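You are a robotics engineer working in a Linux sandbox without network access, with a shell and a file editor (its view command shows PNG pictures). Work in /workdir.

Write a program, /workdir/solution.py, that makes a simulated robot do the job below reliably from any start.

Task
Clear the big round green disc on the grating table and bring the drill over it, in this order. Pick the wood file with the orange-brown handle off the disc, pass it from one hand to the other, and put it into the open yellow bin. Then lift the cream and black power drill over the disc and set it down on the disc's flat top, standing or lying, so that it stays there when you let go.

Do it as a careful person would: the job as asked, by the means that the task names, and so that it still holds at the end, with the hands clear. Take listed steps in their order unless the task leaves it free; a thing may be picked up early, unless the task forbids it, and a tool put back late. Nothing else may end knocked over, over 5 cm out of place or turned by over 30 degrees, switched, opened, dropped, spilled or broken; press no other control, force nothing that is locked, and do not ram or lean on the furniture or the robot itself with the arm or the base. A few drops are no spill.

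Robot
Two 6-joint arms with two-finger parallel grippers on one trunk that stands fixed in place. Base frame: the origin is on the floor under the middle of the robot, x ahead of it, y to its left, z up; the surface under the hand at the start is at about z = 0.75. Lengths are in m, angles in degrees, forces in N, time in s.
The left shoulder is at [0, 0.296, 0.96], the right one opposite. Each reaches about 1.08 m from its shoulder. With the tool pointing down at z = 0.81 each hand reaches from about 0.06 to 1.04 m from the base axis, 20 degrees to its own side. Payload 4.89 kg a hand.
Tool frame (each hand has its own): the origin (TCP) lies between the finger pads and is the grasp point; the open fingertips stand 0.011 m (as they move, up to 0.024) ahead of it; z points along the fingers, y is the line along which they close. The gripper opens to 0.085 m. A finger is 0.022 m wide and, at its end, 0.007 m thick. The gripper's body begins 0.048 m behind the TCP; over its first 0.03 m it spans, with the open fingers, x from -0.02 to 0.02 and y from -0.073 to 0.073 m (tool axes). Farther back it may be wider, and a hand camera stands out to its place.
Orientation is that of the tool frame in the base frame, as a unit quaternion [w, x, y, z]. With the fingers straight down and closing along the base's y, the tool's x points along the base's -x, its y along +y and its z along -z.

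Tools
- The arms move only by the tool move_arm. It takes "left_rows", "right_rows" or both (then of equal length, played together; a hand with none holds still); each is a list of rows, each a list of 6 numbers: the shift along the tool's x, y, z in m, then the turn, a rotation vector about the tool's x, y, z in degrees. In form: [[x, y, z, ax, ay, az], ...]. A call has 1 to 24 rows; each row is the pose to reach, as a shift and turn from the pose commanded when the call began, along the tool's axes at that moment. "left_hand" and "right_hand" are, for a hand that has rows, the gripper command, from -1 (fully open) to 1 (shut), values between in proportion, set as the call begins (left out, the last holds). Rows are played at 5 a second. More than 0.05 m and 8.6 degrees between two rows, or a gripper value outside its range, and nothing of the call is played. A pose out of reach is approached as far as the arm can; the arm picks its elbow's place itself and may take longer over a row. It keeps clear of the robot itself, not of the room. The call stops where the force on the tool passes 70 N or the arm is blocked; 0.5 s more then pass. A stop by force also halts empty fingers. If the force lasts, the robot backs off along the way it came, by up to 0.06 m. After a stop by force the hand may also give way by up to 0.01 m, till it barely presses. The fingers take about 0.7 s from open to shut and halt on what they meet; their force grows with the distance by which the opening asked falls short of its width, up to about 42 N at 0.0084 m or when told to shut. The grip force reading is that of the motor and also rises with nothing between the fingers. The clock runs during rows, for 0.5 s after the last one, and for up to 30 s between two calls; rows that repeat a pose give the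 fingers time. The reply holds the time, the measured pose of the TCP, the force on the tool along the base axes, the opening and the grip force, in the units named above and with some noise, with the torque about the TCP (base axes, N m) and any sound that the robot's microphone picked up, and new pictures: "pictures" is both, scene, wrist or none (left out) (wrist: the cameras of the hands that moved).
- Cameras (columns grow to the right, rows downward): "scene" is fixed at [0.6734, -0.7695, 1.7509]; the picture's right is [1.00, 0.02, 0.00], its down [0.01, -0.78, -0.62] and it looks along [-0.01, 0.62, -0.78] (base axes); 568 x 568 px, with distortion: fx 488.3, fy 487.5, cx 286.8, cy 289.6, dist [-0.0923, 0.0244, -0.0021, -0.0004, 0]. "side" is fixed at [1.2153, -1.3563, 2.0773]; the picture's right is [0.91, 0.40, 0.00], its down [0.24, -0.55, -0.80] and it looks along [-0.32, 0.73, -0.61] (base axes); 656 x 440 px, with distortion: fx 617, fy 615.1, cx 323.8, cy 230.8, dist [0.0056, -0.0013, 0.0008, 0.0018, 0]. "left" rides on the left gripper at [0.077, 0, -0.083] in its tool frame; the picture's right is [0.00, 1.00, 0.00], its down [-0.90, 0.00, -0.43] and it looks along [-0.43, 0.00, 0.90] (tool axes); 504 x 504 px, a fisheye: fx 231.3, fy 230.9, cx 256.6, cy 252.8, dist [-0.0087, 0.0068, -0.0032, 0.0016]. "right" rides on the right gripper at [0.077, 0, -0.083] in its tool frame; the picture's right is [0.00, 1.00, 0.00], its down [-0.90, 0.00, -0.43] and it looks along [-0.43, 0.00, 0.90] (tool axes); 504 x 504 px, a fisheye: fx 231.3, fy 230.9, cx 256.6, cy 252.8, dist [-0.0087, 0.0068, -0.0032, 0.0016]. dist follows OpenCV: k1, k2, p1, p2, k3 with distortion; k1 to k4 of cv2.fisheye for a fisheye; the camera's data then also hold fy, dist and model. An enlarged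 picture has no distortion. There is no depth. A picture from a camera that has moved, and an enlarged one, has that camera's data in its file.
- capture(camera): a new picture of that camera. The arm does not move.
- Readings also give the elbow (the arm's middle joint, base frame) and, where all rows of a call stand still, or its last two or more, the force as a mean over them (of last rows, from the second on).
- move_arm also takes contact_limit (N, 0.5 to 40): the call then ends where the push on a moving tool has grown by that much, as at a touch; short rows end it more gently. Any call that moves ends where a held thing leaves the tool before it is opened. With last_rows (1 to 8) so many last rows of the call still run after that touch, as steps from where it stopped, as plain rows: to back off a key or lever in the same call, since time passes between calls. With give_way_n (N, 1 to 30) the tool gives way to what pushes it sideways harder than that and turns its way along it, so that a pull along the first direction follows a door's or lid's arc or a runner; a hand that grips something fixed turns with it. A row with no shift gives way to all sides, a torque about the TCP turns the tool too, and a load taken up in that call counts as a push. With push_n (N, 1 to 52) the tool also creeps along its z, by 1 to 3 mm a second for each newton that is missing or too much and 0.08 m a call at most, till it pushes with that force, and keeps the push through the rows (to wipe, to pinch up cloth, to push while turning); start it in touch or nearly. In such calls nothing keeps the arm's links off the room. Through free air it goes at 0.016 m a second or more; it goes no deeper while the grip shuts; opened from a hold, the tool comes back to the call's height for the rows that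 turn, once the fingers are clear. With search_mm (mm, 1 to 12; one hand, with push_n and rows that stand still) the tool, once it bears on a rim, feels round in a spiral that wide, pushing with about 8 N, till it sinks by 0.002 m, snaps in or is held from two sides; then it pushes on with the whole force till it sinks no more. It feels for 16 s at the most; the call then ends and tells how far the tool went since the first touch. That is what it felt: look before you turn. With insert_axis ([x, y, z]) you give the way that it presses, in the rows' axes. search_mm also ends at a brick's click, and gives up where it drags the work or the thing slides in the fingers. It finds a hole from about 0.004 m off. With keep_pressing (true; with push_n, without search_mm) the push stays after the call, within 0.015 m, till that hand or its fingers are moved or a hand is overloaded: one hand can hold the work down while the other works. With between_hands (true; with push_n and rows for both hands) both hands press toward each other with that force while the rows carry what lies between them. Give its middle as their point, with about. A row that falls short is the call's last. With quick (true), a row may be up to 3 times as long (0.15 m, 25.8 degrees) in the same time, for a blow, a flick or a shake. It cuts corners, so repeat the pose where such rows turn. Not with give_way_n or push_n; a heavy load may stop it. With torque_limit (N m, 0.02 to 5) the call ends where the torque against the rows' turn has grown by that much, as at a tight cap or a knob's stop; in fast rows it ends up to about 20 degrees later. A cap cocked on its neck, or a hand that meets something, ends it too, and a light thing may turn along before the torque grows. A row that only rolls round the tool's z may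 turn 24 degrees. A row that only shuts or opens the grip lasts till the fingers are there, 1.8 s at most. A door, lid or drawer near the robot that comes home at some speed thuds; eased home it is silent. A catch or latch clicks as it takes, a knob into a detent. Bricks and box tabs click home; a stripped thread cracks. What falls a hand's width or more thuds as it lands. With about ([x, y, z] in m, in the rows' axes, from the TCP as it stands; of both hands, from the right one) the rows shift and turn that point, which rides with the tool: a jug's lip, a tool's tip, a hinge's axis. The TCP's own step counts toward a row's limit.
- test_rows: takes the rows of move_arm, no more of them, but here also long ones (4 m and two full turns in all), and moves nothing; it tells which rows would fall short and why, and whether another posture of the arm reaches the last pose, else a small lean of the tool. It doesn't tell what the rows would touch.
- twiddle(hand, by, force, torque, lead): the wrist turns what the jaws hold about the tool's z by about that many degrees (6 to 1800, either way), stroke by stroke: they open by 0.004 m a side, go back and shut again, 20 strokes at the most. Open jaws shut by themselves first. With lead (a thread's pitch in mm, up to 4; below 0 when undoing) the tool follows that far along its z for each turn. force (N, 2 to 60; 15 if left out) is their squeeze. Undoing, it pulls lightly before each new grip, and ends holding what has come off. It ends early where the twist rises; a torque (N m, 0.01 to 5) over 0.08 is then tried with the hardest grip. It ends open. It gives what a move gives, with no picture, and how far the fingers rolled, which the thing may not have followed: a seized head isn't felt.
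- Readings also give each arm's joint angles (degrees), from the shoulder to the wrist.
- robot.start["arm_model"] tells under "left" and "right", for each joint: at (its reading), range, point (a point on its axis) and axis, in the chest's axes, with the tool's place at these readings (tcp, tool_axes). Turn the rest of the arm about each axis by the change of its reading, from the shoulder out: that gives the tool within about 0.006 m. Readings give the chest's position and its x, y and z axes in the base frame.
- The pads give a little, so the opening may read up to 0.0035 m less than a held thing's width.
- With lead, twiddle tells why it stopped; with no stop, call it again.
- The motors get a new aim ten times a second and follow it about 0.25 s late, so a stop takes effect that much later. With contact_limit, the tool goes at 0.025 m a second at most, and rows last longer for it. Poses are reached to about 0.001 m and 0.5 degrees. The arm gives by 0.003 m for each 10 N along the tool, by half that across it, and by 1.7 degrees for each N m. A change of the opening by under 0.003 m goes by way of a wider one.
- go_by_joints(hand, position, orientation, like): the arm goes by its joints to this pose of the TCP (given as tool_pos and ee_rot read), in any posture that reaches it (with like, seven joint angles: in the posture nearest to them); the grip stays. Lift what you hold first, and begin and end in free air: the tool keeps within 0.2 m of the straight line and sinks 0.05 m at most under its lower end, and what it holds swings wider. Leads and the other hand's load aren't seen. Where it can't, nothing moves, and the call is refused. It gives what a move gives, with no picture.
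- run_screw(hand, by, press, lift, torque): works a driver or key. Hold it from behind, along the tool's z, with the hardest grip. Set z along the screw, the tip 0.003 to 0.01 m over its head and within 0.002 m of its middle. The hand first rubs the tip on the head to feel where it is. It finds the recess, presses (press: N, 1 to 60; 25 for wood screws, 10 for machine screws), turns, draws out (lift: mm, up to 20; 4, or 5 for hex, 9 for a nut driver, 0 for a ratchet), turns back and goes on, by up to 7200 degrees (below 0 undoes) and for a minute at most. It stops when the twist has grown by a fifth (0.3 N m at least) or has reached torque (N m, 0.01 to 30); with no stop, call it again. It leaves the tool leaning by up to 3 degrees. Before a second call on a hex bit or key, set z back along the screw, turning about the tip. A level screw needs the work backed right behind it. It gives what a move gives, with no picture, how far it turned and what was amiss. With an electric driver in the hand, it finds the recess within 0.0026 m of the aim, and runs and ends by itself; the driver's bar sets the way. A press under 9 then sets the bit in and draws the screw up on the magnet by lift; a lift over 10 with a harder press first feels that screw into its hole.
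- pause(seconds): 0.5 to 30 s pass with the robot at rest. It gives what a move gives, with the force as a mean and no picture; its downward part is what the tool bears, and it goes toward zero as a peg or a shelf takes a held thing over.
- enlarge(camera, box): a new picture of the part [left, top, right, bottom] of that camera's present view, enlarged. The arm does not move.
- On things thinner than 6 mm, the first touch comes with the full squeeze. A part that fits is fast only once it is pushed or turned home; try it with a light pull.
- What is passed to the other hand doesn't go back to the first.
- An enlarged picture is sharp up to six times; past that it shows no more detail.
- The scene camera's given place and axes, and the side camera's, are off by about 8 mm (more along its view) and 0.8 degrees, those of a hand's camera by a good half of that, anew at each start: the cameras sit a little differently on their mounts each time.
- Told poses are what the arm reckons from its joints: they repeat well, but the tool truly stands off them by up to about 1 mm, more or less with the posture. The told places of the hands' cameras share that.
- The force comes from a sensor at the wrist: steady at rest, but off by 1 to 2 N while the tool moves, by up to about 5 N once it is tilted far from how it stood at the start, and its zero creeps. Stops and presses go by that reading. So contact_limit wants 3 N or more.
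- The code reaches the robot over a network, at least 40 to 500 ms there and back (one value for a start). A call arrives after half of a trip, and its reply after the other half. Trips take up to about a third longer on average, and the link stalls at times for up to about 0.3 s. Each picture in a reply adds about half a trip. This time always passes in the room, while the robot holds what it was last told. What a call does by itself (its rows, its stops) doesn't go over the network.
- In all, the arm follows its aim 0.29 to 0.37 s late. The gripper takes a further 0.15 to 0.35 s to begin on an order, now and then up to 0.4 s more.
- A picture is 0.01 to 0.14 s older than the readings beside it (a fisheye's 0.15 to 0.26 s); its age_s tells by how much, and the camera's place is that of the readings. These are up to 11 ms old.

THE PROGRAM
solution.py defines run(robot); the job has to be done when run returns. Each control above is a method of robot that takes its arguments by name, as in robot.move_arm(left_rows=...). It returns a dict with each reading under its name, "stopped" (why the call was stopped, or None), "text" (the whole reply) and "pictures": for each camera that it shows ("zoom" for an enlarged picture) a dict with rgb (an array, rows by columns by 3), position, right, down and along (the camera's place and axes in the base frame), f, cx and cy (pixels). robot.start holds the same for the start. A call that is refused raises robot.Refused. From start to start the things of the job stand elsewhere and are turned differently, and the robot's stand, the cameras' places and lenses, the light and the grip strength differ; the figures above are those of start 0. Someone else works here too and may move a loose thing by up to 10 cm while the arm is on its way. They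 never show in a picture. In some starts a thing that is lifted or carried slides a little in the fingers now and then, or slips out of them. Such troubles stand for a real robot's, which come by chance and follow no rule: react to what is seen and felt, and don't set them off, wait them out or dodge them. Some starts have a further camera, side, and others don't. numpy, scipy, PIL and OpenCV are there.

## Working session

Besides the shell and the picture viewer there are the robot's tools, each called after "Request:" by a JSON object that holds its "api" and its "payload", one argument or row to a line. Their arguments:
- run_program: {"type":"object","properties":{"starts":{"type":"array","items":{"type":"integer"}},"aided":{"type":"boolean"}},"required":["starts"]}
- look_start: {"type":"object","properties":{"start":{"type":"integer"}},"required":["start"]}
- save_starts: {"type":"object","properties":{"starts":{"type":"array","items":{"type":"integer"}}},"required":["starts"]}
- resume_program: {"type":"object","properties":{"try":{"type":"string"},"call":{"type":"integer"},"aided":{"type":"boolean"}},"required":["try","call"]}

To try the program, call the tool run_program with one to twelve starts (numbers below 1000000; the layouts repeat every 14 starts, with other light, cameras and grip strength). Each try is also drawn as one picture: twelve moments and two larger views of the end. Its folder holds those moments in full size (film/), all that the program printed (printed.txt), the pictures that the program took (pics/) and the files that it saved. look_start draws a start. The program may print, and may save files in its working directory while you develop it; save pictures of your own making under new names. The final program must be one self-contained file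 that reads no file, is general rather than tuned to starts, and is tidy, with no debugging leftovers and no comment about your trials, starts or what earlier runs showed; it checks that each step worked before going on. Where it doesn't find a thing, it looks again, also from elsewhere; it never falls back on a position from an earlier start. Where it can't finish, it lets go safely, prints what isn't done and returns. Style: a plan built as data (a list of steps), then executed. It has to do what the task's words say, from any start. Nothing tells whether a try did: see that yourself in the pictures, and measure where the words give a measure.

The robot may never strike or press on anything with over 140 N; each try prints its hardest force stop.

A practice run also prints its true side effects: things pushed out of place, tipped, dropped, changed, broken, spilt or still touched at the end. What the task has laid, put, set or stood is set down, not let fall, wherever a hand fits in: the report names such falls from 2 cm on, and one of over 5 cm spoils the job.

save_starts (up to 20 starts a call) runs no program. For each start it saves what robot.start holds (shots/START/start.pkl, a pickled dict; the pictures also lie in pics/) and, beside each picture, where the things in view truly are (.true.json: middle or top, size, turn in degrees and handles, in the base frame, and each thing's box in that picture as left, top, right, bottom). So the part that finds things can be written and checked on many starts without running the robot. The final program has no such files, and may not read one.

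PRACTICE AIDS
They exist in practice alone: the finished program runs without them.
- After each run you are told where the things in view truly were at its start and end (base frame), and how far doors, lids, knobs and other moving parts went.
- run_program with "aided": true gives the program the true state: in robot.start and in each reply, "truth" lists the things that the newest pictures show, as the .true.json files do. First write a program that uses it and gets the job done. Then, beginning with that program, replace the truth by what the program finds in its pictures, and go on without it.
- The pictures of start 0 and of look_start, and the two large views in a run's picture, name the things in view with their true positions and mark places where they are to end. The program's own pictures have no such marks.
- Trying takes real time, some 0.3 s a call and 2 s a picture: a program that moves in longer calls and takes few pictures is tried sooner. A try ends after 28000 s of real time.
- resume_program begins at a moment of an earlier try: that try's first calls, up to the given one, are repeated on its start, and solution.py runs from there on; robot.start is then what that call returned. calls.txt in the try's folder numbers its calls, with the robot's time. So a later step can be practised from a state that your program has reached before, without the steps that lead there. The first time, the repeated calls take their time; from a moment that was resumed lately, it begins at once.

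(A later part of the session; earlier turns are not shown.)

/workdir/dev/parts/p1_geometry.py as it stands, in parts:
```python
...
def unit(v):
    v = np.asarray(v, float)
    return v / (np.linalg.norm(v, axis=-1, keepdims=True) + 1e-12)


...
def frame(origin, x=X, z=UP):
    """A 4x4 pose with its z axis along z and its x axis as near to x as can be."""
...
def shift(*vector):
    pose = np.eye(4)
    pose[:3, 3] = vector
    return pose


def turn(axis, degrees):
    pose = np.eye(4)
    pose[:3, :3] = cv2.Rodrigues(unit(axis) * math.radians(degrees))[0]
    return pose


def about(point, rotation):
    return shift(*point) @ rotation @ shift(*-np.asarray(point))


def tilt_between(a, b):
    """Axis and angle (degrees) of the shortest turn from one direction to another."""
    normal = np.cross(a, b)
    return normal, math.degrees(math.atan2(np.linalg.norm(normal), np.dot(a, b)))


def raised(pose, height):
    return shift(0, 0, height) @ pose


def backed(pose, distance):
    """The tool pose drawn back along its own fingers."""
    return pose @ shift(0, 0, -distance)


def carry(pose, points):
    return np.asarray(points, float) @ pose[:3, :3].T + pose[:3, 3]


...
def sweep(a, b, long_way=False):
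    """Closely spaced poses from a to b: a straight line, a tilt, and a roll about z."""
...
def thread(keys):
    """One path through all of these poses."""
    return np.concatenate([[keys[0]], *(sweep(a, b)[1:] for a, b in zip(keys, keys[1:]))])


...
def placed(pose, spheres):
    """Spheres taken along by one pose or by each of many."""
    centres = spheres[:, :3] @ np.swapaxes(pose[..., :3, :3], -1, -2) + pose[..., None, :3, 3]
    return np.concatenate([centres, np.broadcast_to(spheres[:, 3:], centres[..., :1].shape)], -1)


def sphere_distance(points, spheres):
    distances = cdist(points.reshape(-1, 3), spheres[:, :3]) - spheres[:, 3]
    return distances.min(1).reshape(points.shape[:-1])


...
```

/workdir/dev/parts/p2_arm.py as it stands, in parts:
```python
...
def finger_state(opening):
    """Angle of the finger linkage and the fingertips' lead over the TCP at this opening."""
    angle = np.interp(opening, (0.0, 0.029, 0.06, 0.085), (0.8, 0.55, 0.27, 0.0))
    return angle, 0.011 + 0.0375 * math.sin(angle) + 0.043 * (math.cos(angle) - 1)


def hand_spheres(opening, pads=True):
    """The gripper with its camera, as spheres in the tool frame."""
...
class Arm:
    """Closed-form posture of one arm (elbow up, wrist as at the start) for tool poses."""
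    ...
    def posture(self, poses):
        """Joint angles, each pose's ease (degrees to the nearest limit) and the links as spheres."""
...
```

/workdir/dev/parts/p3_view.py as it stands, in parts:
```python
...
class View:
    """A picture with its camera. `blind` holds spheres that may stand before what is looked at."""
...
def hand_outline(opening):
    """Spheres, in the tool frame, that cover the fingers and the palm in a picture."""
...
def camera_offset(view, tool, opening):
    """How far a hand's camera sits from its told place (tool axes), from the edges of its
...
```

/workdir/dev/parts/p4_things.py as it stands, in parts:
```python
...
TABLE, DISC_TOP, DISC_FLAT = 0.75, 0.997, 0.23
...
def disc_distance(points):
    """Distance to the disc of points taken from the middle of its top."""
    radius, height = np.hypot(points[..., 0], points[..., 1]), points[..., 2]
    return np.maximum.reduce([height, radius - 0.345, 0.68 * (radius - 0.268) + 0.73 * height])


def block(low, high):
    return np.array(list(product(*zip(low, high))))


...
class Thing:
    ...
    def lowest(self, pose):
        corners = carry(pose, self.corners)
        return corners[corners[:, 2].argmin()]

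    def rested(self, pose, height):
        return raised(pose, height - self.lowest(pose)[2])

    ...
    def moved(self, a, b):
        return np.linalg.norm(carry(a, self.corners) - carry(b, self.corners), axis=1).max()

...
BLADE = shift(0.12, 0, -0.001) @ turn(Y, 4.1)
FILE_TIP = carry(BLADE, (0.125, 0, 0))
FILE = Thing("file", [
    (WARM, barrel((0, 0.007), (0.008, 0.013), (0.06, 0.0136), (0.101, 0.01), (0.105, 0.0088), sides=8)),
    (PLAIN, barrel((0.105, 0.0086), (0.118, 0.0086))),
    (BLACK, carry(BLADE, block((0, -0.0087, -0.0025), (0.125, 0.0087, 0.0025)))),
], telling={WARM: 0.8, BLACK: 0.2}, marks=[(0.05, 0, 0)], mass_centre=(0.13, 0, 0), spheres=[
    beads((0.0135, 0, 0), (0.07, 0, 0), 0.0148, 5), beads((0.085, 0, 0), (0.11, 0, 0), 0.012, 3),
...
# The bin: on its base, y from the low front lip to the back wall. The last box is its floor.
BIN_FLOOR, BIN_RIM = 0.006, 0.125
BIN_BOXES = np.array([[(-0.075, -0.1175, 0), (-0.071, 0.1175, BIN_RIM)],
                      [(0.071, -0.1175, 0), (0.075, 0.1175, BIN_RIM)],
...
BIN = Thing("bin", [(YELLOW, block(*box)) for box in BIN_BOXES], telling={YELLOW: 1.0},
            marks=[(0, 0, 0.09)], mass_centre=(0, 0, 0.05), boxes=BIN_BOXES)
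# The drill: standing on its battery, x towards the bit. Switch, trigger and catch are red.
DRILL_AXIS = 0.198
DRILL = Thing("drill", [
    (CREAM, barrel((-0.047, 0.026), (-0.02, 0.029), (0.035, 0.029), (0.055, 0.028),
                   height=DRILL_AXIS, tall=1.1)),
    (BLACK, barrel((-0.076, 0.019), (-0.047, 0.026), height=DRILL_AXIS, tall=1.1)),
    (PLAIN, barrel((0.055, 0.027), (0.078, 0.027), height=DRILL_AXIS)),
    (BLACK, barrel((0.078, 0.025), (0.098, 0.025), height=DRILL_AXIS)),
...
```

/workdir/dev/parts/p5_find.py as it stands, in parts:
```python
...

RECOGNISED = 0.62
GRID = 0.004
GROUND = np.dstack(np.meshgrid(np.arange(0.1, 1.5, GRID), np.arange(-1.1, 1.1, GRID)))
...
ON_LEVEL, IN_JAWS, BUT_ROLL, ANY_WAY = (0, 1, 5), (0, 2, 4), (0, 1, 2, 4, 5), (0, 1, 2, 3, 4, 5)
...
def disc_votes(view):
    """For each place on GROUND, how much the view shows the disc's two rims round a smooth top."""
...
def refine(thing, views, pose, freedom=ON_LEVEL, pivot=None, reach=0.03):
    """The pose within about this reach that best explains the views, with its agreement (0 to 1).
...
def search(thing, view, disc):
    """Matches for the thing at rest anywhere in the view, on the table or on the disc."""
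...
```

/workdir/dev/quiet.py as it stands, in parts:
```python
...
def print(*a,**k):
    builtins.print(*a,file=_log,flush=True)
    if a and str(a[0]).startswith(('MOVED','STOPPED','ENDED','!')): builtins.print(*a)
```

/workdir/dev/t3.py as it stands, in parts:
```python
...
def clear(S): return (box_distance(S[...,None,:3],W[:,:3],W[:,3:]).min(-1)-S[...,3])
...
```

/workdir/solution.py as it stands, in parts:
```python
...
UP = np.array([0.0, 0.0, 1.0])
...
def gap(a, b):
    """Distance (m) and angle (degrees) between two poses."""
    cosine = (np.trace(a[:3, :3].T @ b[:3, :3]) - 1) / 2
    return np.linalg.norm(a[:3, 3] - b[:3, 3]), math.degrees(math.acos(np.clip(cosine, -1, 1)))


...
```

```bash
cd /workdir; cat > dev/parts/p6_rig.py <<'E'
# ---------------------------------------------------------------- the robot among the things

HANDS = ("right", "left")
WIDE = 0.085
NEVER = -np.inf

# What a hand holds: the thing, its pose in the tool frame, and the opening when it was gripped.
Load = namedtuple("Load", "thing hold width")


class Setback(Exception):
    """Something went other than planned."""


def other(hand):
    return "left" if hand == "right" else "right"


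def downward(x, y, z):
    return frame((x, y, z), x=-X, z=-UP)


def parking(hand):
    return downward(0.42, 0.5 if hand == "left" else -0.5, 1.25)


def ranked(options):
    """The choices of those (merit, choice) pairs that can be done, the best first."""
    return [choice for merit, choice in sorted(options, key=lambda option: -option[0]) if merit > NEVER]


def first(choices, purpose):
    for choice in choices:
        return choice
    raise Setback(f"there is no way to {purpose}")


class Rig:
    """The robot, and what is known of the things round it."""

    def __init__(self, robot):
        self.robot, self.now = robot, robot.start
        chest = np.array(robot.start["chest position"])
        self.arms = {hand: Arm(robot.start["arm_model"][hand], chest) for hand in HANDS}
        self.fixed_cameras = [name for name in robot.start["pictures"] if name not in HANDS]
        self.camera_offsets = {}
        self.disc = None
        self.lying = {}
        self.missing = {FILE, BIN, DRILL}
        self.held = {}
        self.giver = self.taker = None
        self.passed = False

    # Readings

    def pose(self, hand):
        w, *xyz = self.now[f"{hand}_ee_rot"]
        pose = shift(*self.now[f"{hand}_tool_pos"])
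        pose[:3, :3] = Rotation.from_quat([*xyz, w]).as_matrix()
        return pose

    def opening(self, hand):
        return self.now[f"{hand}_grip_width"]

    def upward_force(self, hand):
        return self.now[f"{hand}_contact_force"][2]

    def holder(self, thing):
        return next((hand for hand, load in self.held.items() if load.thing is thing), None)

    def where(self, thing):
        hand = self.holder(thing)
        return self.pose(hand) @ self.held[hand].hold if hand else self.lying.get(thing)

    def look(self, camera, thing=None, fingers_hide=True):
        """A new view, which knows what stands in the way of this thing."""
        picture = self.call("capture", camera=camera)["pictures"][camera]
        blind = [self.body(hand, load=False) for hand in HANDS if hand != camera]
        blind += [placed(self.where(each), each.spheres + (0, 0, 0, 0.003)) for each in (FILE, DRILL)
                  if each is not thing and each not in self.missing]
        offset = np.zeros(3)
        if camera in HANDS:
            offset = self.pose(camera)[:3, :3] @ self.camera_offsets.get(camera, offset)
            if fingers_hide:
                blind.append(placed(self.pose(camera), hand_outline(self.opening(camera))))
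        return View(picture, offset, np.vstack(blind))

    # Reach and clearance

    def rider(self, hand, opening=None, load=True):
        """The hand and its load as spheres in the tool frame. True stands for its present load."""
        load = self.held.get(hand) if load is True else load
        spheres = hand_spheres(self.opening(hand) if opening is None else opening)
        return np.vstack([spheres, placed(load.hold, load.thing.spheres)]) if load else spheres

    def body(self, hand, pose=None, load=True):
        pose = self.pose(hand) if pose is None else pose
        links = self.arms[hand].posture(pose[None])[2][0]
        return np.vstack([links, placed(pose, self.rider(hand, load=load))])

    def busy_partner(self, hand):
        """The other arm's body if it holds something; an empty one would make way."""
        return self.body(other(hand)) if other(hand) in self.held else None

    def distances(self, points, partner=None, ignore=None):
        """Distances of points to the disc, to each thing and to a partner arm."""
        found = [thing.distance(pose, points) for thing, pose in self.lying.items()
                 if thing is not ignore and thing not in self.missing]
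        if self.disc is not None:
            found.append(disc_distance(points - self.disc))
        if partner is not None:
            found.append(sphere_distance(points, partner))
        return found

    def clearances(self, hand, poses, rider, partner, ignore=None):
        """The arm's ease at each pose, and its clearance from each obstacle; None if out of reach.
        While a thing is missing, all below the disc's top counts as taken."""
        joints, ease, links = self.arms[hand].posture(poses)
        if ease.min() < 0.5 or np.abs(np.diff(joints[:, 5])).max(initial=0) > 150:
            return None
        spheres = np.concatenate([links, placed(poses, rider)], 1)
        points = spheres[..., :3]
        floor = points[..., 2] - (DISC_TOP if self.missing else TABLE)
        return ease, (np.array([floor, *self.distances(points, partner, ignore)]) - spheres[..., 3]).min(-1)

    def rate(self, hand, poses, rider, least, partner=None, ignore=None):
        """How comfortably the hand passes through these poses with at least this clearance."""
        partner = self.busy_partner(hand) if partner is None else partner
        found = self.clearances(hand, np.array(poses), rider, partner, ignore)
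        if found is None or found[0].min() < 4 or found[1].min() < least:
            return NEVER
        return min(found[0].min(), 22) - 300 * np.maximum(least + 0.025 - found[1].min(1), 0).sum()

    def route(self, hand, goal, partner, margin):
        """The best of some ways to a pose, short and well clear of things; the drill stays level."""
        start, rider = self.pose(hand), self.rider(hand)
        anchor = inverse(start) @ shift(*DRILL.middle(self.where(DRILL))) if self.holder(DRILL) == hand else np.eye(4)
        top = max(start[2, 3], goal[2, 3])

        def vias(pose):
            inward = unit((self.arms[hand].base - pose[:3, 3]) * (1, 1, 0))
            moves = product((0, 0.1, 0.25), top - pose[2, 3] + np.array([0, 0.08, 0.2]))
            return [pose, backed(pose, 0.1), *(shift(*inward * pull + UP * rise) @ pose for pull, rise in moves)]

        def leg(a, b, long_way=False):
            return sweep(a @ anchor, b @ anchor, long_way) @ inverse(anchor)

        outs, ins = [leg(start, via) for via in vias(start)], [leg(via, goal) for via in vias(goal)]
        paths = [np.concatenate([out, leg(out[-1], back[0], long_way)[1:], back[1:]])
                 for out, back, long_way in product(outs, ins, (False, True))]
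        least_cost, choice = np.inf, None
        for path in sorted(paths, key=len):
            found = self.clearances(hand, path, rider, partner) if len(path) < least_cost else None
            if found is not None:
                room = found[1]
                bearable = np.minimum(room[:, [0, -1]].min(1, keepdims=True) - 0.003, margin / 3)
                cost = len(path) + 20 * (np.maximum(1 - room / margin, 0) ** 2).sum()
                if (room >= bearable).all() and cost < least_cost:
                    least_cost, choice = cost, path
        if choice is None:
            raise Setback(f"the {hand} hand has no clear way")
        return choice

    # Moving

    def call(self, control, **arguments):
        """Use a control of the robot, and see that no load has been lost."""
        try:
            self.now = {**self.now, **getattr(self.robot, control)(**arguments)}
        except self.robot.Refused as refusal:
            raise Setback(f"{control} was refused: {refusal}") from refusal
        for hand, load in self.held.items():
            slipped = f"{hand}_rows" in arguments and "left the tool" in (self.now["stopped"] or "")
            if slipped or self.opening(hand) < 0.4 * load.width:
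                self.unload(hand)
                self.missing.add(load.thing)
                self.call("pause", seconds=2.0)
                raise Setback(f"the {load.thing.name} slipped out of the {hand} hand")
        return self.now

    def play(self, hand, path, speed, touch=None):
        """Run along a path, easing in and out. Tells whether a touch of this force ended it."""
        steps = np.array([gap(a, b) for a, b in zip(path, path[1:])]) / (0.04, 7.0)
        effort = np.r_[0, np.cumsum(steps.max(1) + 1e-6)] / speed
        calls = math.ceil(effort[-1] / 20)
        count = math.ceil(effort[-1] / calls) + 2
        pace = np.minimum(np.minimum(np.arange(1, count + 1), np.arange(count, 0, -1)), 3)
        shares = np.append(np.cumsum(pace) / pace.sum(), 1)
        for call in range(calls):
            at = np.minimum((call + shares) / calls, 1) * effort[-1]
            local = inverse(self.pose(hand)) @ path
            shifts = [np.interp(at, effort, local[:, axis, 3]) for axis in range(3)]
            turns = Slerp(effort, Rotation.from_matrix(local[:, :3, :3]))(at).as_rotvec(degrees=True)
            arguments = {f"{hand}_rows": np.column_stack([*shifts, turns]).tolist()}
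            if touch:
                arguments["contact_limit"] = touch
            stopped = self.call("move_arm", **arguments)["stopped"]
            if stopped and touch and "as was asked" in stopped:
                return True
            if stopped:
                raise Setback(f"the {hand} hand was stopped: {stopped}")
        distance, angle = gap(self.pose(hand), path[-1])
        if distance > 0.015 or angle > 5:
            raise Setback(f"the {hand} hand fell short")
        return False

    def move(self, hand, *keys, speed=0.4, touch=None):
        """Go straight through these poses."""
        return self.play(hand, thread([self.pose(hand), *keys]), speed, touch)

    def reach(self, hand, goal, margin=0.05):
        """Find a way to a pose and take it; an empty other hand makes way first."""
        path = self.route(hand, goal, self.busy_partner(hand), margin)
        if other(hand) not in self.held:
            room = self.clearances(hand, path, self.rider(hand), self.body(other(hand)))[1][-1]
            if room.min() < 0.08:
                self.park(other(hand))
        self.play(hand, path, 0.6 if hand in self.held else 1.0)

    def is_parked(self, hand):
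        return gap(self.pose(hand), parking(hand))[0] < 0.02

    def park(self, hand):
        if not self.is_parked(hand):
            self.play(hand, self.route(hand, parking(hand), self.body(other(hand)), 0.06), 0.8)

    def grip(self, hand, opening):
        if abs(self.opening(hand) - opening) > 0.004:
            self.call("move_arm", **{f"{hand}_rows": [[0] * 6] * 6, f"{hand}_hand": 1 - 2 * opening / WIDE})

    def seize(self, hand, thing, narrowest, widest):
        """Shut the hand and count the thing as its load if the opening fits."""
        pose = self.where(thing)
        self.grip(hand, 0)
        if not narrowest < self.opening(hand) < widest:
            return False
        self.held.pop(self.holder(thing), None)
        self.lying.pop(thing, None)
        self.held[hand] = Load(thing, inverse(self.pose(hand)) @ pose, self.opening(hand))
        return True

    def unload(self, hand):
        load = self.held.pop(hand)
        self.lying[load.thing] = self.pose(hand) @ load.hold

    def draw_back(self, hand, opening, distance):
        """Open the fingers, then take the hand straight back."""
        self.grip(hand, opening)
        self.move(hand, backed(self.pose(hand), distance))


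E
cat > dev/parts/p7_look.py <<'E'
# ---------------------------------------------------------------- looking round

CAMERA = np.array([0.077, 0, -0.083])
LOOKOUTS = [("right", downward(0.62, -0.4, 1.32)), ("left", downward(0.62, 0.2, 1.27)),
            ("left", downward(0.8, 0.3, 1.2)), ("right", downward(0.75, -0.1, 1.25)),
            ("left", downward(0.45, 0.0, 1.25)), ("right", downward(0.45, -0.7, 1.25))]


def sights(rig, thing=None):
    """Views of the workplace: from the fixed cameras, then from one lookout after another."""
    for camera in rig.fixed_cameras:
        yield rig.look(camera, thing)
    for hand, pose in LOOKOUTS:
        if hand not in rig.held and rig.rate(hand, [pose], rig.rider(hand), 0.05) > NEVER:
            rig.reach(hand, pose)
            yield rig.look(hand, thing)


def viewpoints(rig, hand, points, thing=None, distances=(0.33, 0.42), aim=0):
    """(merit, direction, tool pose) of the ways in which a hand's camera can look at some points.
    With aim 0 they lie ahead of the camera, beside the fingers."""
    target, rider = points.mean(0), rig.rider(hand)
    for (tilt, heading), distance in product([(0, 0), *product((20, 40, 60), range(0, 360, 30))], distances):
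        way = carry(turn(UP, heading) @ turn(Y, tilt), -UP)
        eye = target - way * distance
        pose = frame(eye, x=rig.arms[hand].base - target, z=way) @ turn(Y, aim) @ shift(*-CAMERA)
        merit = rig.rate(hand, [pose], rider, 0.045)
        if merit > NEVER:
            lines = np.linspace(eye, points, 50)[:-2]
            covered = np.min(rig.distances(lines, rig.busy_partner(hand), thing), (0, 1)) < 0.004
            yield merit - 40 * covered.mean() - 30 * distance - 10 * gap(rig.pose(hand), pose)[0], way, pose


def inspect(rig, thing, pose, liking, hands=HANDS):
    """A view of the thing's place from close by, from a direction that `liking` rates well."""
    points = carry(pose, thing.middles)
    hand, viewpoint = first(ranked(
        (merit + liking(way) - 15 * (hand in rig.held), (hand, viewpoint))
        for hand in hands if rig.holder(DRILL) != hand
        for merit, way, viewpoint in viewpoints(rig, hand, points, thing)), f"look at the {thing.name}")
    rig.reach(hand, viewpoint)
    return rig.look(hand, thing)


def find_disc(rig):
    votes = 0
    for view in sights(rig):
        votes = votes + disc_votes(view)
        middle = GROUND.reshape(-1, 2)[votes.argmax()]
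        rival = votes[np.linalg.norm(GROUND - middle, axis=2) > 0.1].max()
        if view.fisheye and votes.max() > max(0.4, 1.3 * rival):
            rig.disc = np.append(middle, DISC_TOP)
            rig.giver, rig.taker = sorted(HANDS, key=lambda hand: np.linalg.norm(rig.arms[hand].base - rig.disc))
            return
    raise Setback("the disc is not to be seen")


def check_cameras(rig):
    """Find how each hand's camera sits, with the fingertips before the bright disc."""
    for hand in HANDS:
        rig.grip(hand, WIDE)
        spot = rig.disc + 0.04 * unit((rig.arms[hand].base - rig.disc) * (1, 1, 0))
        poses = ranked((merit - 15 * way[2], pose)
                       for merit, way, pose in viewpoints(rig, hand, spot[None], distances=(0.27,), aim=39))
        brightest, estimates = np.asarray(rig.robot.start["pictures"][hand]["rgb"], np.float32), [np.zeros(3)]
        for pose in poses[:4]:
            rig.reach(hand, pose)
            view = rig.look(hand)
            view.rgb = brightest = np.maximum(brightest, view.rgb)
            offset = camera_offset(view, rig.pose(hand), rig.opening(hand))
            if offset is not None:
                estimates.append(offset + rig.camera_offsets.get(hand, 0))
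                if np.linalg.norm(estimates[-1] - estimates[-2]) < 0.0012:
                    break
        rig.camera_offsets[hand] = estimates[-1]
        rig.park(hand)


def likely(rig, thing, view, near):
    """The view's plausible matches for a thing, the best and the nearest to a hint first."""
    def merit(match):
        distance = 0 if near is None else np.linalg.norm((thing.middle(match.pose) - near)[:2])
        return match.agreement * math.sqrt(match.shown) - 0.3 * max(distance - 0.2, 0)
    return ranked((merit(match), match) for match in search(thing, view, rig.disc) if match.agreement > 0.5)


def guesses(rig, thing, near):
    """Poses at which the thing may be: where it was last known, then what the cameras suggest."""
    if thing in rig.lying:
        last = rig.lying[thing]
        yield thing.rested(last, surface_under(rig, thing.middle(last)))
    for view in sights(rig, thing):
        yield from (match.pose for match in likely(rig, thing, view, near)[:3])


def surface_under(rig, point):
    return DISC_TOP if np.linalg.norm((point - rig.disc)[:2]) < 0.28 else TABLE


def find(rig, thing):
    """Go and look at one guess after another until the thing is plainly seen."""
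    fell = thing is not BIN and thing in rig.lying
    near = thing.middle(rig.lying[thing]) if thing in rig.lying else rig.disc if thing is FILE else None
    visited = []
    for guess in guesses(rig, thing, near):
        if any(np.linalg.norm(thing.middle(guess) - spot) < 0.06 for spot in visited):
            continue
        visited.append(thing.middle(guess))
        view = inspect(rig, thing, guess, lambda way: -40 * abs(way[2] + 0.93))
        for match in likely(rig, thing, view, visited[-1])[:1]:
            if fell or np.linalg.norm(thing.middle(match.pose) - visited[-1]) > 0.1:
                match = from_two_sides(rig, thing, view, match)
            if match.agreement > RECOGNISED and match.shown > 0.5:
                rig.lying[thing] = match.pose
                rig.missing.remove(thing)
                return
    raise Setback(f"the {thing.name} is not to be seen")


def from_two_sides(rig, thing, view, match):
    """Look from another side as well, which tells whether the thing leans on something."""
    before = unit(thing.middle(match.pose) - view.position)
    views = [view, inspect(rig, thing, match.pose, lambda way: -60 * abs(way @ before - 0.8) - 20 * way[2])]
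    level = refine(thing, views, match.pose)
    pivot = match.pose @ shift(*thing.mass_centre)
    leaning = refine(thing, views, match.pose, BUT_ROLL if thing is FILE else ANY_WAY, pivot, 0.06)
    return leaning if leaning.agreement > level.agreement + 0.08 else level


def find_missing(rig):
    for hand in HANDS:
        if hand not in rig.held:
            rig.grip(hand, WIDE)
    for thing in (BIN, FILE, DRILL):
        if thing in rig.missing:
            find(rig, thing)


def recheck(rig, thing, view):
    """Take the thing's pose afresh from a view; it must still be about where it was."""
    match = refine(thing, [view], rig.lying[thing])
    if match.agreement < STILL_THERE or thing.moved(match.pose, rig.lying[thing]) > 0.035:
        rig.missing.add(thing)
        raise Setback(f"the {thing.name} is not where it was")
    rig.lying[thing] = match.pose


def measure_hold(rig, hand, views, freedom):
    """See how the load sits in the hand now: it may have slid, swung or rolled."""
    load, tool = rig.held[hand], rig.pose(hand)

    def better(match, holds):
        rivals = [refine(load.thing, views, tool @ hold, freedom, tool) for hold in holds]
        rival = max(rivals, key=lambda each: each.score)
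        return rival if rival.score > match.score + 0.06 * abs(match.score) else match

    match = refine(load.thing, views, tool @ load.hold, freedom, tool)
    if match.agreement < RECOGNISED:
        match = better(match, [turn(Y, swing) @ load.hold for swing in (-75, -50, -25, 25, 50, 75)])
    if load.thing is FILE:
        match = better(match, [inverse(tool) @ match.pose @ turn(X, roll) for roll in range(45, 360, 45)])
    if match.agreement > 0.5:
        rig.held[hand] = load._replace(hold=inverse(tool) @ match.pose)


E
cat > dev/parts/p8_job.py <<'E'
# ---------------------------------------------------------------- picking up and setting down

def close_in(rig, hand, thing, grip, opening, standoffs):
    """Bring the open hand near a grip (given in the thing's frame), looking again at each standoff."""
    rig.reach(hand, backed(rig.lying[thing] @ grip, standoffs[0]), margin=0.04)
    recheck(rig, thing, rig.look(hand, thing))
    rig.grip(hand, opening)
    for standoff in standoffs[1:]:
        if rig.move(hand, backed(rig.lying[thing] @ grip, standoff), touch=8):
            abandon(rig, hand, thing, opening)
        recheck(rig, thing, rig.look(hand, thing))
    return rig.lying[thing] @ grip


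def abandon(rig, hand, thing, opening):
    rig.draw_back(hand, opening, 0.08)
    if thing in rig.lying:
        rig.missing.add(thing)
    raise Setback(f"the {hand} hand missed the {thing.name}")


def set_down(rig, hand, pose, hover):
    """Lower the hand's load until the surface under this pose bears it, let go and draw back."""
    load = rig.held[hand]
    goal = pose @ inverse(load.hold)
    rig.reach(hand, raised(goal, hover))
    hanging = rig.upward_force(hand)
    if not rig.move(hand, raised(goal, -0.02), touch=12 if load.thing is DRILL else 4):
        raise Setback(f"there is nothing under the {load.thing.name}")
    if load.thing is DRILL:
        straighten(rig, hand)
        for _ in range(8):
            borne = DRILL_WEIGHT - (rig.upward_force(hand) - hanging)
            if abs(borne) < 3.5:
                break
            rig.move(hand, raised(rig.pose(hand), -0.0003 * borne))
    rig.unload(hand)
    rig.draw_back(hand, min(load.width + 0.03, WIDE), 0.10)
    rest = min(load.thing.rests, key=lambda each: -each[2, :3] @ pose[2, :3])
    rig.lying[load.thing] = laid_like(load.thing, rest, rig.lying[load.thing], load.thing.lowest(pose)[2])
    recheck(rig, load.thing, rig.look(hand, load.thing))


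def laid_like(thing, rest, pose, height):
    """One of the thing's rests on a level of this height, under this pose and headed like it."""
    axis, angle = tilt_between(pose[:3, :3] @ rest[2, :3], UP)
    return thing.rested(about(thing.middle(pose), turn(axis, angle)) @ pose, height)


def straighten(rig, hand):
    """If the drill has swung in the fingers, tip it about the edge that it stands on till it is level."""
    if other(hand) in rig.held:
        return
    across = rig.pose(hand)[:3, 1]
    side_view = inspect(rig, DRILL, rig.where(DRILL), lambda way: 50 * abs(way @ across), [other(hand)])
    measure_hold(rig, hand, [side_view, rig.look(hand, DRILL)], IN_JAWS)
    pose = rig.where(DRILL)
    rest = min(DRILL.rests, key=lambda each: -each[2, :3] @ pose[2, :3])
    axis, angle = tilt_between(pose[:3, :3] @ rest[2, :3], UP)
    for share in (1, 0.7, 0.4) if angle > 4 else ():
        keys = [raised(about(DRILL.lowest(pose), turn(axis, angle * part)) @ rig.pose(hand), 0.004)
                for part in np.linspace(0, share, 5)]
        if rig.rate(hand, keys, rig.rider(hand, load=False), 0.005) > NEVER:
            rig.move(hand, *keys, speed=0.3)
            rig.move(hand, raised(rig.pose(hand), -0.02), touch=12)
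            return


def places(rig, hand, load, pose, spots, yaws, least=-0.004):
    """(merit, pose) for setting a load, which is now at this pose, down with its middle over some spot."""
    thing, rider = load.thing, rig.rider(hand, load.width, load)
    rest = min(thing.rests, key=lambda each: -each[2, :3] @ pose[2, :3])
    level = laid_like(thing, rest, pose, 0)
    middle = thing.middle(level) * (1, 1, 0)
    for spot, yaw in product(spots, yaws):
        place = shift(*spot[:2], surface_under(rig, spot)) @ turn(UP, yaw) @ shift(*-middle) @ level
        tool = place @ inverse(load.hold)
        keys = [pose @ inverse(load.hold), raised(tool, 0.06), tool, backed(tool, 0.1)]
        yield rig.rate(hand, keys, rider, least, ignore=thing) - 0.05 * abs(yaw), place


def round_about(point, radii):
    return [point, *(point + carry(turn(UP, heading), X * radius)
                     for radius, heading in product(radii, range(0, 360, 45)))]


def put_aside(rig, hand):
    """Set a load down wherever there is room for it."""
    load = rig.held[hand]
    pose = rig.where(load.thing)
    anchors = [rig.disc, *(thing.middle(at) for thing, at in rig.lying.items())]
    spots = [spot for anchor in anchors for spot in round_about(anchor, (0.1, 0.2))]
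    options = places(rig, hand, load, pose, spots, range(-90, 91, 30))
    set_down(rig, hand, first(ranked(options), f"set the {load.thing.name} aside"), 0.05)


# ---------------------------------------------------------------- the file

# The way into the bin: the file's slope, how far it is held back, and its height over the floor.
BIN_WAY = ((10, 0.03, 0.28), (10, 0.03, 0.17), (20, 0.035, 0.10), (20, 0.003, 0.06), (18, 0, 0.003), (4, 0, 0.002))

# The taker's grips at the root of the blade, with their merits: on its flats, or on its edges.
BLADE_GRIPS = [(merit, BLADE @ turn(X, roll) @ downward(0.016, 0, 0) @ turn(Y, -5) @ shift(0, 0, -0.008))
               for merit, roll in ((0, 90), (0, -90), (-20, 0), (-20, 180))]


def chord(hold):
    """In the tool frame: the middle of the held file, x along it away from the camera, z to the wrist."""
    ends = carry(hold, [(0, 0, 0), FILE_TIP])
    along = ends[1] - ends[0]
    return frame(ends.mean(0), x=-UP, z=-along * np.sign(along[0])) @ turn(X + UP, 180)


def bin_ways(rig, load):
    """Tool poses that take the held file slantwise down onto either diagonal of the bin's floor."""
    to_tool = inverse(chord(load.hold))
    outline = carry(to_tool @ load.hold, FILE.corners)
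    _, tip = finger_state(load.width)
    low_points = np.vstack([carry(load.hold, FILE.corners),
                            block((-0.011, -load.width / 2 - 0.007, tip), (0.011, load.width / 2 + 0.007, tip))])
    for side in (1, -1):
        headings = [turn(UP, 90 + side * yaw) for yaw in np.arange(20, 40, 0.25)]
        heading = min(headings, key=lambda each: (np.ptp(carry(each, outline), axis=0)[:2] - BIN_INSIDE).max())
        laid = carry(heading, outline) * (1, 1, 0)
        centred = rig.lying[BIN] @ shift(*-(laid.min(0) + laid.max(0)) / 2) @ heading
        keys = []
        for slope, back, height in BIN_WAY:
            tool = centred @ shift(-back, 0, 0) @ turn(Y, slope) @ turn(X, 0.7 * side * slope) @ to_tool
            keys.append(raised(tool, TABLE + BIN_FLOOR + height - carry(tool, low_points)[:, 2].min()))
        yield keys


def rated_bin_ways(rig, hand, load, ignore=None):
    rider = rig.rider(hand, load.width, load)
    return [(rig.rate(hand, thread(keys), rider, -0.004, ignore=ignore), keys) for keys in bin_ways(rig, load)]


def room_over_bin(rig, drill):
    """The clearance between the drill at this pose and the taker on its best way into the bin."""
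    load = rig.held.get(rig.taker)
    if load is None or load.thing is not FILE:
        load = Load(FILE, inverse(BLADE_GRIPS[0][1]), 0.005)
    rider, rooms = rig.rider(rig.taker, load.width, load), []
    for keys in bin_ways(rig, load):
        path = thread(keys)
        if rig.arms[rig.taker].posture(path)[1].min() > 4:
            spheres = placed(path, rider)
            rooms.append((DRILL.distance(drill, spheres[..., :3]) - spheres[..., 3]).min())
    return max(rooms, default=np.inf)


def file_in_bin(rig):
    if FILE not in rig.lying or not rig.passed:
        return False
    x, y, z = FILE.middle(inverse(rig.lying[BIN]) @ rig.lying[FILE])
    return abs(x) < BIN_INSIDE[0] / 2 and abs(y) < BIN_INSIDE[1] / 2 and z < 0.08


def pick_file(rig):
    """The giver takes the file by its handle. Once it has been passed, the taker takes it by its neck."""
    pose = rig.lying[FILE]
    options = []
    for hand, along, facing, pitch, roll in product(HANDS, (0.05, 0.11), (1, -1), (0, 10, -10, 20, -20, 35, -35),
                                                    (0, 12, -12, 25, -25, 40, -40)):
        if (hand == rig.taker) != (along > 0.1) or (hand == rig.taker and not rig.passed):
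            continue
        tool = frame(carry(pose, (along, 0, 0)), x=pose[:3, 0] * facing, z=-UP) @ turn(X, roll) @ turn(Y, pitch)
        tool = backed(tool, 0.0105)
        merit = rig.rate(hand, [tool, backed(tool, 0.1)], rig.rider(hand, 0.055), -0.012, ignore=FILE)
        liking = 100 - 8 * facing if hand == rig.taker else 3 * facing
        options.append((merit + liking - 0.3 * abs(pitch) - 0.5 * abs(roll), (hand, inverse(pose) @ tool)))
    hand, grip = first(ranked(options), "grip the file")
    tool = close_in(rig, hand, FILE, grip, 0.055, (0.09, 0.03))
    touched = rig.move(hand, backed(tool, -0.01), touch=5)
    rig.move(hand, backed(rig.pose(hand), 0.005) if touched else tool)
    if gap(rig.pose(hand), tool)[0] > 0.012 or not rig.seize(hand, FILE, 0.008, 0.036):
        abandon(rig, hand, FILE, 0.055)
    rig.move(hand, backed(rig.pose(hand), 0.06))
    measure_hold(rig, hand, [rig.look(hand, FILE, fingers_hide=hand == rig.giver)], IN_JAWS)


def taker_grips(rig, tool, load):
    """(merit, grip) for the taker while the giver is at this pose."""
    partner, rider = rig.body(rig.giver, tool, load=False), rig.rider(rig.taker, 0.04)
    links = rig.arms[rig.giver].posture(tool[None])[2][0]
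    for merit, grip in BLADE_GRIPS:
        taking = tool @ load.hold @ grip
        if taking[2, 2] < -0.2:
            mine = rig.arms[rig.taker].posture(taking[None])[2][0]
            apart = (sphere_distance(mine[:, :3], links) - mine[:, 3]).min()
            yield (merit + 200 * min(apart, 0.12)
                   + rig.rate(rig.taker, [taking, backed(taking, 0.12)], rider, 0.012, partner)), grip


def pass_file(rig):
    """The giver holds the file out over the disc, and the taker takes it by the blade."""
    giver, taker = rig.giver, rig.taker
    load, rider = rig.held[giver], rig.rider(giver)
    towards = unit((rig.arms[taker].base - rig.disc) * (1, 1, 0))
    options = []
    for lead, yaw, roll in product((0.12, 0.18), range(0, 360, 15), (-45, -30, 30, 45)):
        tool = shift(*rig.disc + lead * towards + 0.14 * UP) @ turn(UP, yaw) @ turn(X, roll) @ inverse(chord(load.hold))
        merit = rig.rate(giver, [tool, backed(tool, 0.1)], rider, 0.04) - 60 * lead - 0.02 * gap(rig.pose(giver), tool)[1]
        if merit > NEVER:
            options += [(merit + extra, (tool, grip)) for extra, grip in taker_grips(rig, tool, load)]
    tool, grip = first(ranked(options), "pass the file")
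    rig.reach(giver, tool)
    rig.grip(taker, WIDE)
    rig.reach(taker, backed(rig.where(FILE) @ grip, 0.12))
    measure_hold(rig, giver, [rig.look(hand, FILE) for hand in HANDS], IN_JAWS)
    grip = first(ranked(taker_grips(rig, rig.pose(giver), rig.held[giver])), "take the file as it is held")
    rig.grip(taker, 0.04)
    rig.reach(taker, backed(rig.where(FILE) @ grip, 0.06), margin=0.025)
    if rig.move(taker, rig.where(FILE) @ grip, touch=6) or not rig.seize(taker, FILE, 0.002, 0.022):
        abandon(rig, taker, FILE, 0.04)
    rig.passed = True
    rig.draw_back(giver, 0.06, 0.1)
    rig.held[taker] = rig.held[taker]._replace(width=rig.opening(taker))
    measure_hold(rig, taker, [rig.look(taker, FILE, fingers_hide=False)], BUT_ROLL)


def bin_file(rig):
    """Look at the bin from over it, lay the file on its floor, and see that it lies there."""
    hand = rig.taker

    def way():
        return first(ranked(rated_bin_ways(rig, hand, rig.held[hand])), "bring the file into the bin")

    for stage in (0, 1):
        rig.reach(hand, way()[stage])
        measure_hold(rig, hand, [rig.look(hand, FILE, fingers_hide=False)], BUT_ROLL)
        recheck(rig, BIN, rig.look(hand, BIN))
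    keys = way()
    rig.reach(hand, keys[1])
    if rig.move(hand, *keys[2:], touch=4) and rig.pose(hand)[2, 3] > keys[-1][2, 3] + 0.018:
        rig.move(hand, *[key for key in keys[:0:-1] if key[2, 3] > rig.pose(hand)[2, 3]], keys[1])
        raise Setback("the file met something on its way into the bin")
    opening = rig.held[hand].width + 0.019
    rig.unload(hand)
    rig.draw_back(hand, opening, 0.08)
    rig.move(hand, raised(rig.pose(hand), 0.12))
    rig.grip(hand, WIDE)
    rig.lying[FILE] = FILE.rested(rig.lying[FILE], TABLE + BIN_FLOOR)
    recheck(rig, FILE, rig.look(hand, FILE))


# ---------------------------------------------------------------- the drill

def drill_grips(pose):
    """(merit, grip in the drill's frame): on its barrel if it stands, on its handle if it lies."""
    if pose[2, 2] > 0.7:
        for tilt, facing in product(range(-45, 50, 5), (1, -1)):
            sine, cosine = math.sin(math.radians(tilt)), math.cos(math.radians(tilt))
            fingertips = (0.0215 + 0.011 * cosine, 0, 0.1905 - 0.011 * abs(sine))
            yield 5 * facing - 0.3 * abs(tilt - 25), backed(frame(fingertips, -facing * X, (-sine, 0, -cosine)), 0.0194)
    else:
        for facing, pitch, roll in product((1, -1), range(-45, 46, 15), range(-30, 31, 15)):
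            grip = frame((-0.004, 0, 0.108), x=facing * UP, z=-Y * np.sign(pose[2, 1]))
            yield -0.3 * abs(pitch) - 0.6 * abs(roll), grip @ turn(X, roll) @ turn(Y, pitch) @ shift(0, 0, -0.003)


def move_drill(rig, destinations, hover):
    """Pick the drill up, unless it is held, and set it down at the best of `destinations`."""
    if not rig.holder(DRILL):
        pose = rig.lying[DRILL]
        grips = ranked((merit + 10 * (hand == rig.giver) + rig.rate(
            hand, [pose @ grip, backed(pose @ grip, 0.1), raised(pose @ grip, 0.03)], rig.rider(hand, WIDE), 0.002),
            (hand, grip)) for hand in HANDS if hand not in rig.held for merit, grip in drill_grips(pose))
        hand, grip = first(((hand, grip) for hand, grip in grips
                            if destinations(hand, Load(DRILL, inverse(grip), 0.058), pose)), "move the drill")
        rig.grip(hand, WIDE)
        tool = close_in(rig, hand, DRILL, grip, WIDE, (0.10, 0.035))
        if rig.move(hand, tool, touch=5) or not rig.seize(hand, DRILL, 0.03, 0.066):
            abandon(rig, hand, DRILL, WIDE)
        rig.move(hand, raised(rig.pose(hand), 0.025), speed=0.2)
    hand = rig.holder(DRILL)
    set_down(rig, hand, first(destinations(hand, rig.held[hand], rig.where(DRILL)), "set the drill down"), hover)


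def make_room(rig):
    """Turn or shift the drill where it stands, so that it no longer reaches over the bin."""
    middle = DRILL.middle(rig.where(DRILL))

    def destinations(hand, load, pose):
        options = places(rig, hand, load, pose, round_about(middle, (0.03, 0.06)), range(-60, 61, 15))
        nearest = ranked((merit - 100 * np.linalg.norm((DRILL.middle(place) - middle)[:2]), place)
                         for merit, place in options)
        return list(islice((place for place in nearest if room_over_bin(rig, place) > 0.035), 1))

    move_drill(rig, destinations, 0.025)


def drill_to_disc(rig):
    def destinations(hand, load, pose):
        options = places(rig, hand, load, pose, round_about(rig.disc, (0.05, 0.1)), range(-90, 91, 15))
        return ranked((merit - 100 * np.linalg.norm((DRILL.middle(place) - rig.disc)[:2]), place)
                      for merit, place in options)

    move_drill(rig, destinations, 0.055)
    rig.drill_set = True


def drill_on_disc(rig):
    return (DRILL in rig.lying and rig.drill_set
            and np.linalg.norm((DRILL.middle(rig.lying[DRILL]) - rig.disc)[:2]) < 0.15)


# ---------------------------------------------------------------- the plan

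def withdraw(rig):
    for hand in HANDS:
        rig.park(hand)


Step = namedtuple("Step", "name action done")

PLAN = [
    Step("find the disc", find_disc, lambda rig: rig.disc is not None),
    Step("check the hands' cameras", check_cameras, lambda rig: len(rig.camera_offsets) == len(HANDS)),
    Step("find the bin, the file and the drill", find_missing, lambda rig: not rig.missing),
    Step("make room over the bin", make_room,
         lambda rig: file_in_bin(rig) or (DRILL in rig.lying and room_over_bin(rig, rig.lying[DRILL]) > 0.015)),
    Step("pick up the file", pick_file, lambda rig: rig.holder(FILE) or file_in_bin(rig)),
    Step("pass the file", pass_file, lambda rig: rig.passed and rig.holder(FILE) != rig.giver),
    Step("put the file into the bin", bin_file, file_in_bin),
    Step("set the drill on the disc", drill_to_disc, drill_on_disc),
    Step("take the hands away", withdraw, lambda rig: all(map(rig.is_parked, HANDS))),
]
ATTEMPTS = 6


def give_up(rig, step):
    for hand in HANDS:
        try:
            if hand in rig.held:
                put_aside(rig, hand)
            rig.park(hand)
        except Setback as setback:
            print(f"While letting go: {setback}")
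    print("Not done:", "; ".join(each.name for each in PLAN[PLAN.index(step):]))


def run(robot):
    rig, attempts = Rig(robot), Counter()
    while step := next((step for step in PLAN if not step.done(rig)), None):
        attempts[step.name] += 1
        if attempts[step.name] > ATTEMPTS:
            return give_up(rig, step)
        try:
            step.action(rig)
        except Setback as setback:
            print(f"Setback in '{step.name}': {setback}")
    print("Done: the file is in the bin and the drill is on the disc.")
E
python3 - <<'E'
p='/workdir/dev/parts/p5_find.py'; s=open(p).read()
s=s.replace("RECOGNISED = 0.62\n","RECOGNISED, STILL_THERE = 0.7, 0.6\n"); open(p,'w').write(s)
p='/workdir/dev/parts/p4_things.py'; s=open(p).read()
s=s.replace("BIN_FLOOR, BIN_RIM = 0.006, 0.125\n","BIN_FLOOR, BIN_RIM, BIN_INSIDE = 0.006, 0.125, (0.142, 0.225)\n").replace("DRILL_AXIS = 0.198\n","DRILL_AXIS, DRILL_WEIGHT = 0.198, 17.5\n"); open(p,'w').write(s)
p='/workdir/dev/parts/p6_rig.py'; s=open(p).read()
s=s.replace("        self.passed = False\n","        self.passed = self.drill_set = False\n"); open(p,'w').write(s)
E
cat dev/parts/p*.py | wc
```

```text
   1379    7956   66109
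```

```bash
cd /workdir; cat > dev/trailer.py <<'E'


# ================= development logging
import builtins, pickle, sys, time, traceback
np.set_printoptions(precision=3, suppress=True, linewidth=200)
_log = open('log.txt', 'w') if not globals().get('OFFLINE') else sys.stdout
_S = {'n': 0, 'rig': None, 'rec': []}
def L(*a): builtins.print('[%d %.0f]' % (_S['n'], _S['rig'].now['clock'] if _S['rig'] else 0), *a, file=_log, flush=True)
def print(*a):
    if _log is not sys.stdout: builtins.print('[%d]' % _S['n'], *a)
    L('##', *a)
def P(T): return '%s %s' % (T[:3, 3].round(4).tolist(), Rotation.from_matrix(T[:3, :3]).as_euler('xyz', degrees=True).round(1).tolist())
class _Proxy:
    def __init__(s, robot, replay=(), hook=None):
        s.r, s.Refused, s.replay, s.hook = robot, robot.Refused, list(replay), hook
        s.start = s.replay.pop(0)[2] if s.replay else robot.start
        s.f = open('rec.pkl', 'wb') if not globals().get('OFFLINE') else None
        s.save('start', {}, s.start)
    def save(s, name, kw, r):
        if s.f: pickle.dump((name, kw, dict(r)), s.f); s.f.flush()
    def __getattr__(s, name):
        def f(**kw):
            if s.replay:
                n, k, r = s.replay.pop(0)
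                if n != name: L('REPLAY MISMATCH', n, name)
            else:
                if s.hook: kw = s.hook(s, name, kw) or kw
                r = getattr(s.r, name)(**kw)
            _S['n'] += 1; s.save(name, kw, r)
            extra = [l for l in r['text'].split('\n') if l.startswith(('heard', 'stopped'))]
            if extra: L('  >>', [e[:90] for e in extra], [(r[h + '_contact_force'], r[h + '_grip_width']) for h in HANDS if h + '_rows' in kw])
            return r
        return f
def _wrap(name, after):
    f = globals()[name]
    def g(*a, **k):
        try: r = f(*a, **k)
        except Setback:
            after(None, *a); raise
        after(r, *a); return r
    globals()[name] = g
_refine = refine
def refine(thing, views, pose, *a, **k):
    m = _refine(thing, views, pose, *a, **k); _S['rec'].append((m, pose)); return m
def _rc(r, rig, thing, view):
    m, p = _S['rec'][-1]; L(' recheck', thing.name, 'agr %.2f shown %.2f moved %.1f' % (m.agreement, m.shown, 1000 * thing.moved(m.pose, p)), P(m.pose))
_wrap('recheck', _rc)
def _mh(r, rig, hand, views, freedom):
    h = rig.held[hand]; ms = [m for m, p in _S['rec'] if np.allclose(m.pose, rig.where(h.thing), atol=1e-6)]
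    L(' hold', hand, h.thing.name, 'agr %.2f' % ms[-1].agreement if ms else 'KEPT', P(h.hold), 'w', rig.opening(hand)); _S['rec'].clear()
_wrap('measure_hold', _mh)
_wrap('likely', lambda r, rig, thing, view, near: L(' likely', thing.name, 'fish' if view.fisheye else 'fixed', [('%.2f/%.2f' % (m.agreement, m.shown), thing.middle(m.pose).round(3).tolist(), round(math.degrees(math.atan2(m.pose[1, 0], m.pose[0, 0])))) for m in (r or [])[:3]]))
_wrap('from_two_sides', lambda r, rig, thing, *a: r and L(' two sides', '%.2f/%.2f' % (r.agreement, r.shown), P(r.pose)))
_wrap('camera_offset', lambda r, *a: L(' offset', None if r is None else (1000 * r).round(1)))
def _step(st):
    def act(rig):
        _S['rig'] = rig; t = time.process_time(); L('STEP', st.name)
        st.action(rig); L('  ok cpu %.1f' % (time.process_time() - t), *(['disc', rig.disc] if st.action is find_disc else []))
    return st._replace(action=act)
PLAN[:] = [_step(s) for s in PLAN]
_run = run
def _load(f, n):
    out = []
    with open(f, 'rb') as h:
        while len(out) <= n:
            try: out.append(pickle.load(h))
            except EOFError: break
    return out
def run(robot):
    try: _run(_Proxy(robot, _load(*globals()['RESUME']) if globals().get('RESUME') else (), globals().get('HOOK')))
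    except Exception:
        L(traceback.format_exc()); raise
E
cat > dev/mk.sh <<'E'
#!/bin/bash
# mk.sh [final | extra-file...]
cd /workdir
if [ "$1" = final ]; then cat dev/parts/p*.py > solution.py; else cat dev/parts/p*.py dev/trailer.py "$@" > solution.py; fi
python3 -m pyflakes solution.py 2>/dev/null; python3 -c "compile(open('solution.py').read(),'s','exec')"
E
chmod +x dev/mk.sh; dev/mk.sh; python3 --version
```

```text
Python 3.13.15
```

Request:
{"api": "run_program", "payload": {
  "starts": [0]
}}

```text
start 0: the program ran to its end; ended at 12 s after 14 calls; force stops 0; side effects: none; picture: runs/008_start0/film.png
truly, at the start (base frame, m): wood file middle [0.855, -0.33, 1.012], turned 89.0 degrees; parts bin middle [0.598, 0.239, 0.812], turned -24.0 degrees; power drill middle [0.888, 0.058, 0.888], turned 180.0 degrees; green disc top top [0.714, -0.406, 0.997], turned 0.0 degrees; drill chuck middle [0.763, 0.058, 0.948], turned to 0.0 degrees (shut 0.0, open 360.0); drill torque collar middle [0.801, 0.058, 0.948], turned to 240.0 degrees (shut 0.0, open 240.0)
truly, at the end (base frame, m): wood file middle [0.855, -0.33, 1.012], turned 89.0 degrees; parts bin middle [0.598, 0.239, 0.812], turned -24.0 degrees; power drill middle [0.888, 0.058, 0.888], turned 180.0 degrees; green disc top top [0.714, -0.406, 0.997], turned 0.0 degrees
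truly, parts that move: drill chuck turns from 0 (shut) to 360 (open) degrees: 0 at the start, 0 to 0 on the way, 0 at the end; drill torque collar turns from 0 (shut) to 240 (open) degrees: 240 at the start, 240 to 240 on the way, 240 at the end
[2] Setback in 'find the disc': the disc is not to be seen
[4] Setback in 'find the disc': the disc is not to be seen
[6] Setback in 'find the disc': the disc is not to be seen
[8] Setback in 'find the disc': the disc is not to be seen
[10] Setback in 'find the disc': the disc is not to be seen
[12] Setback in 'find the disc': the disc is not to be seen
[14] Not done: find the disc; check the hands' cameras; find the bin, the file and the drill; make room over the bin; pick up the file; pass the file; put the file into the bin; set the drill on the disc; take the hands away
```

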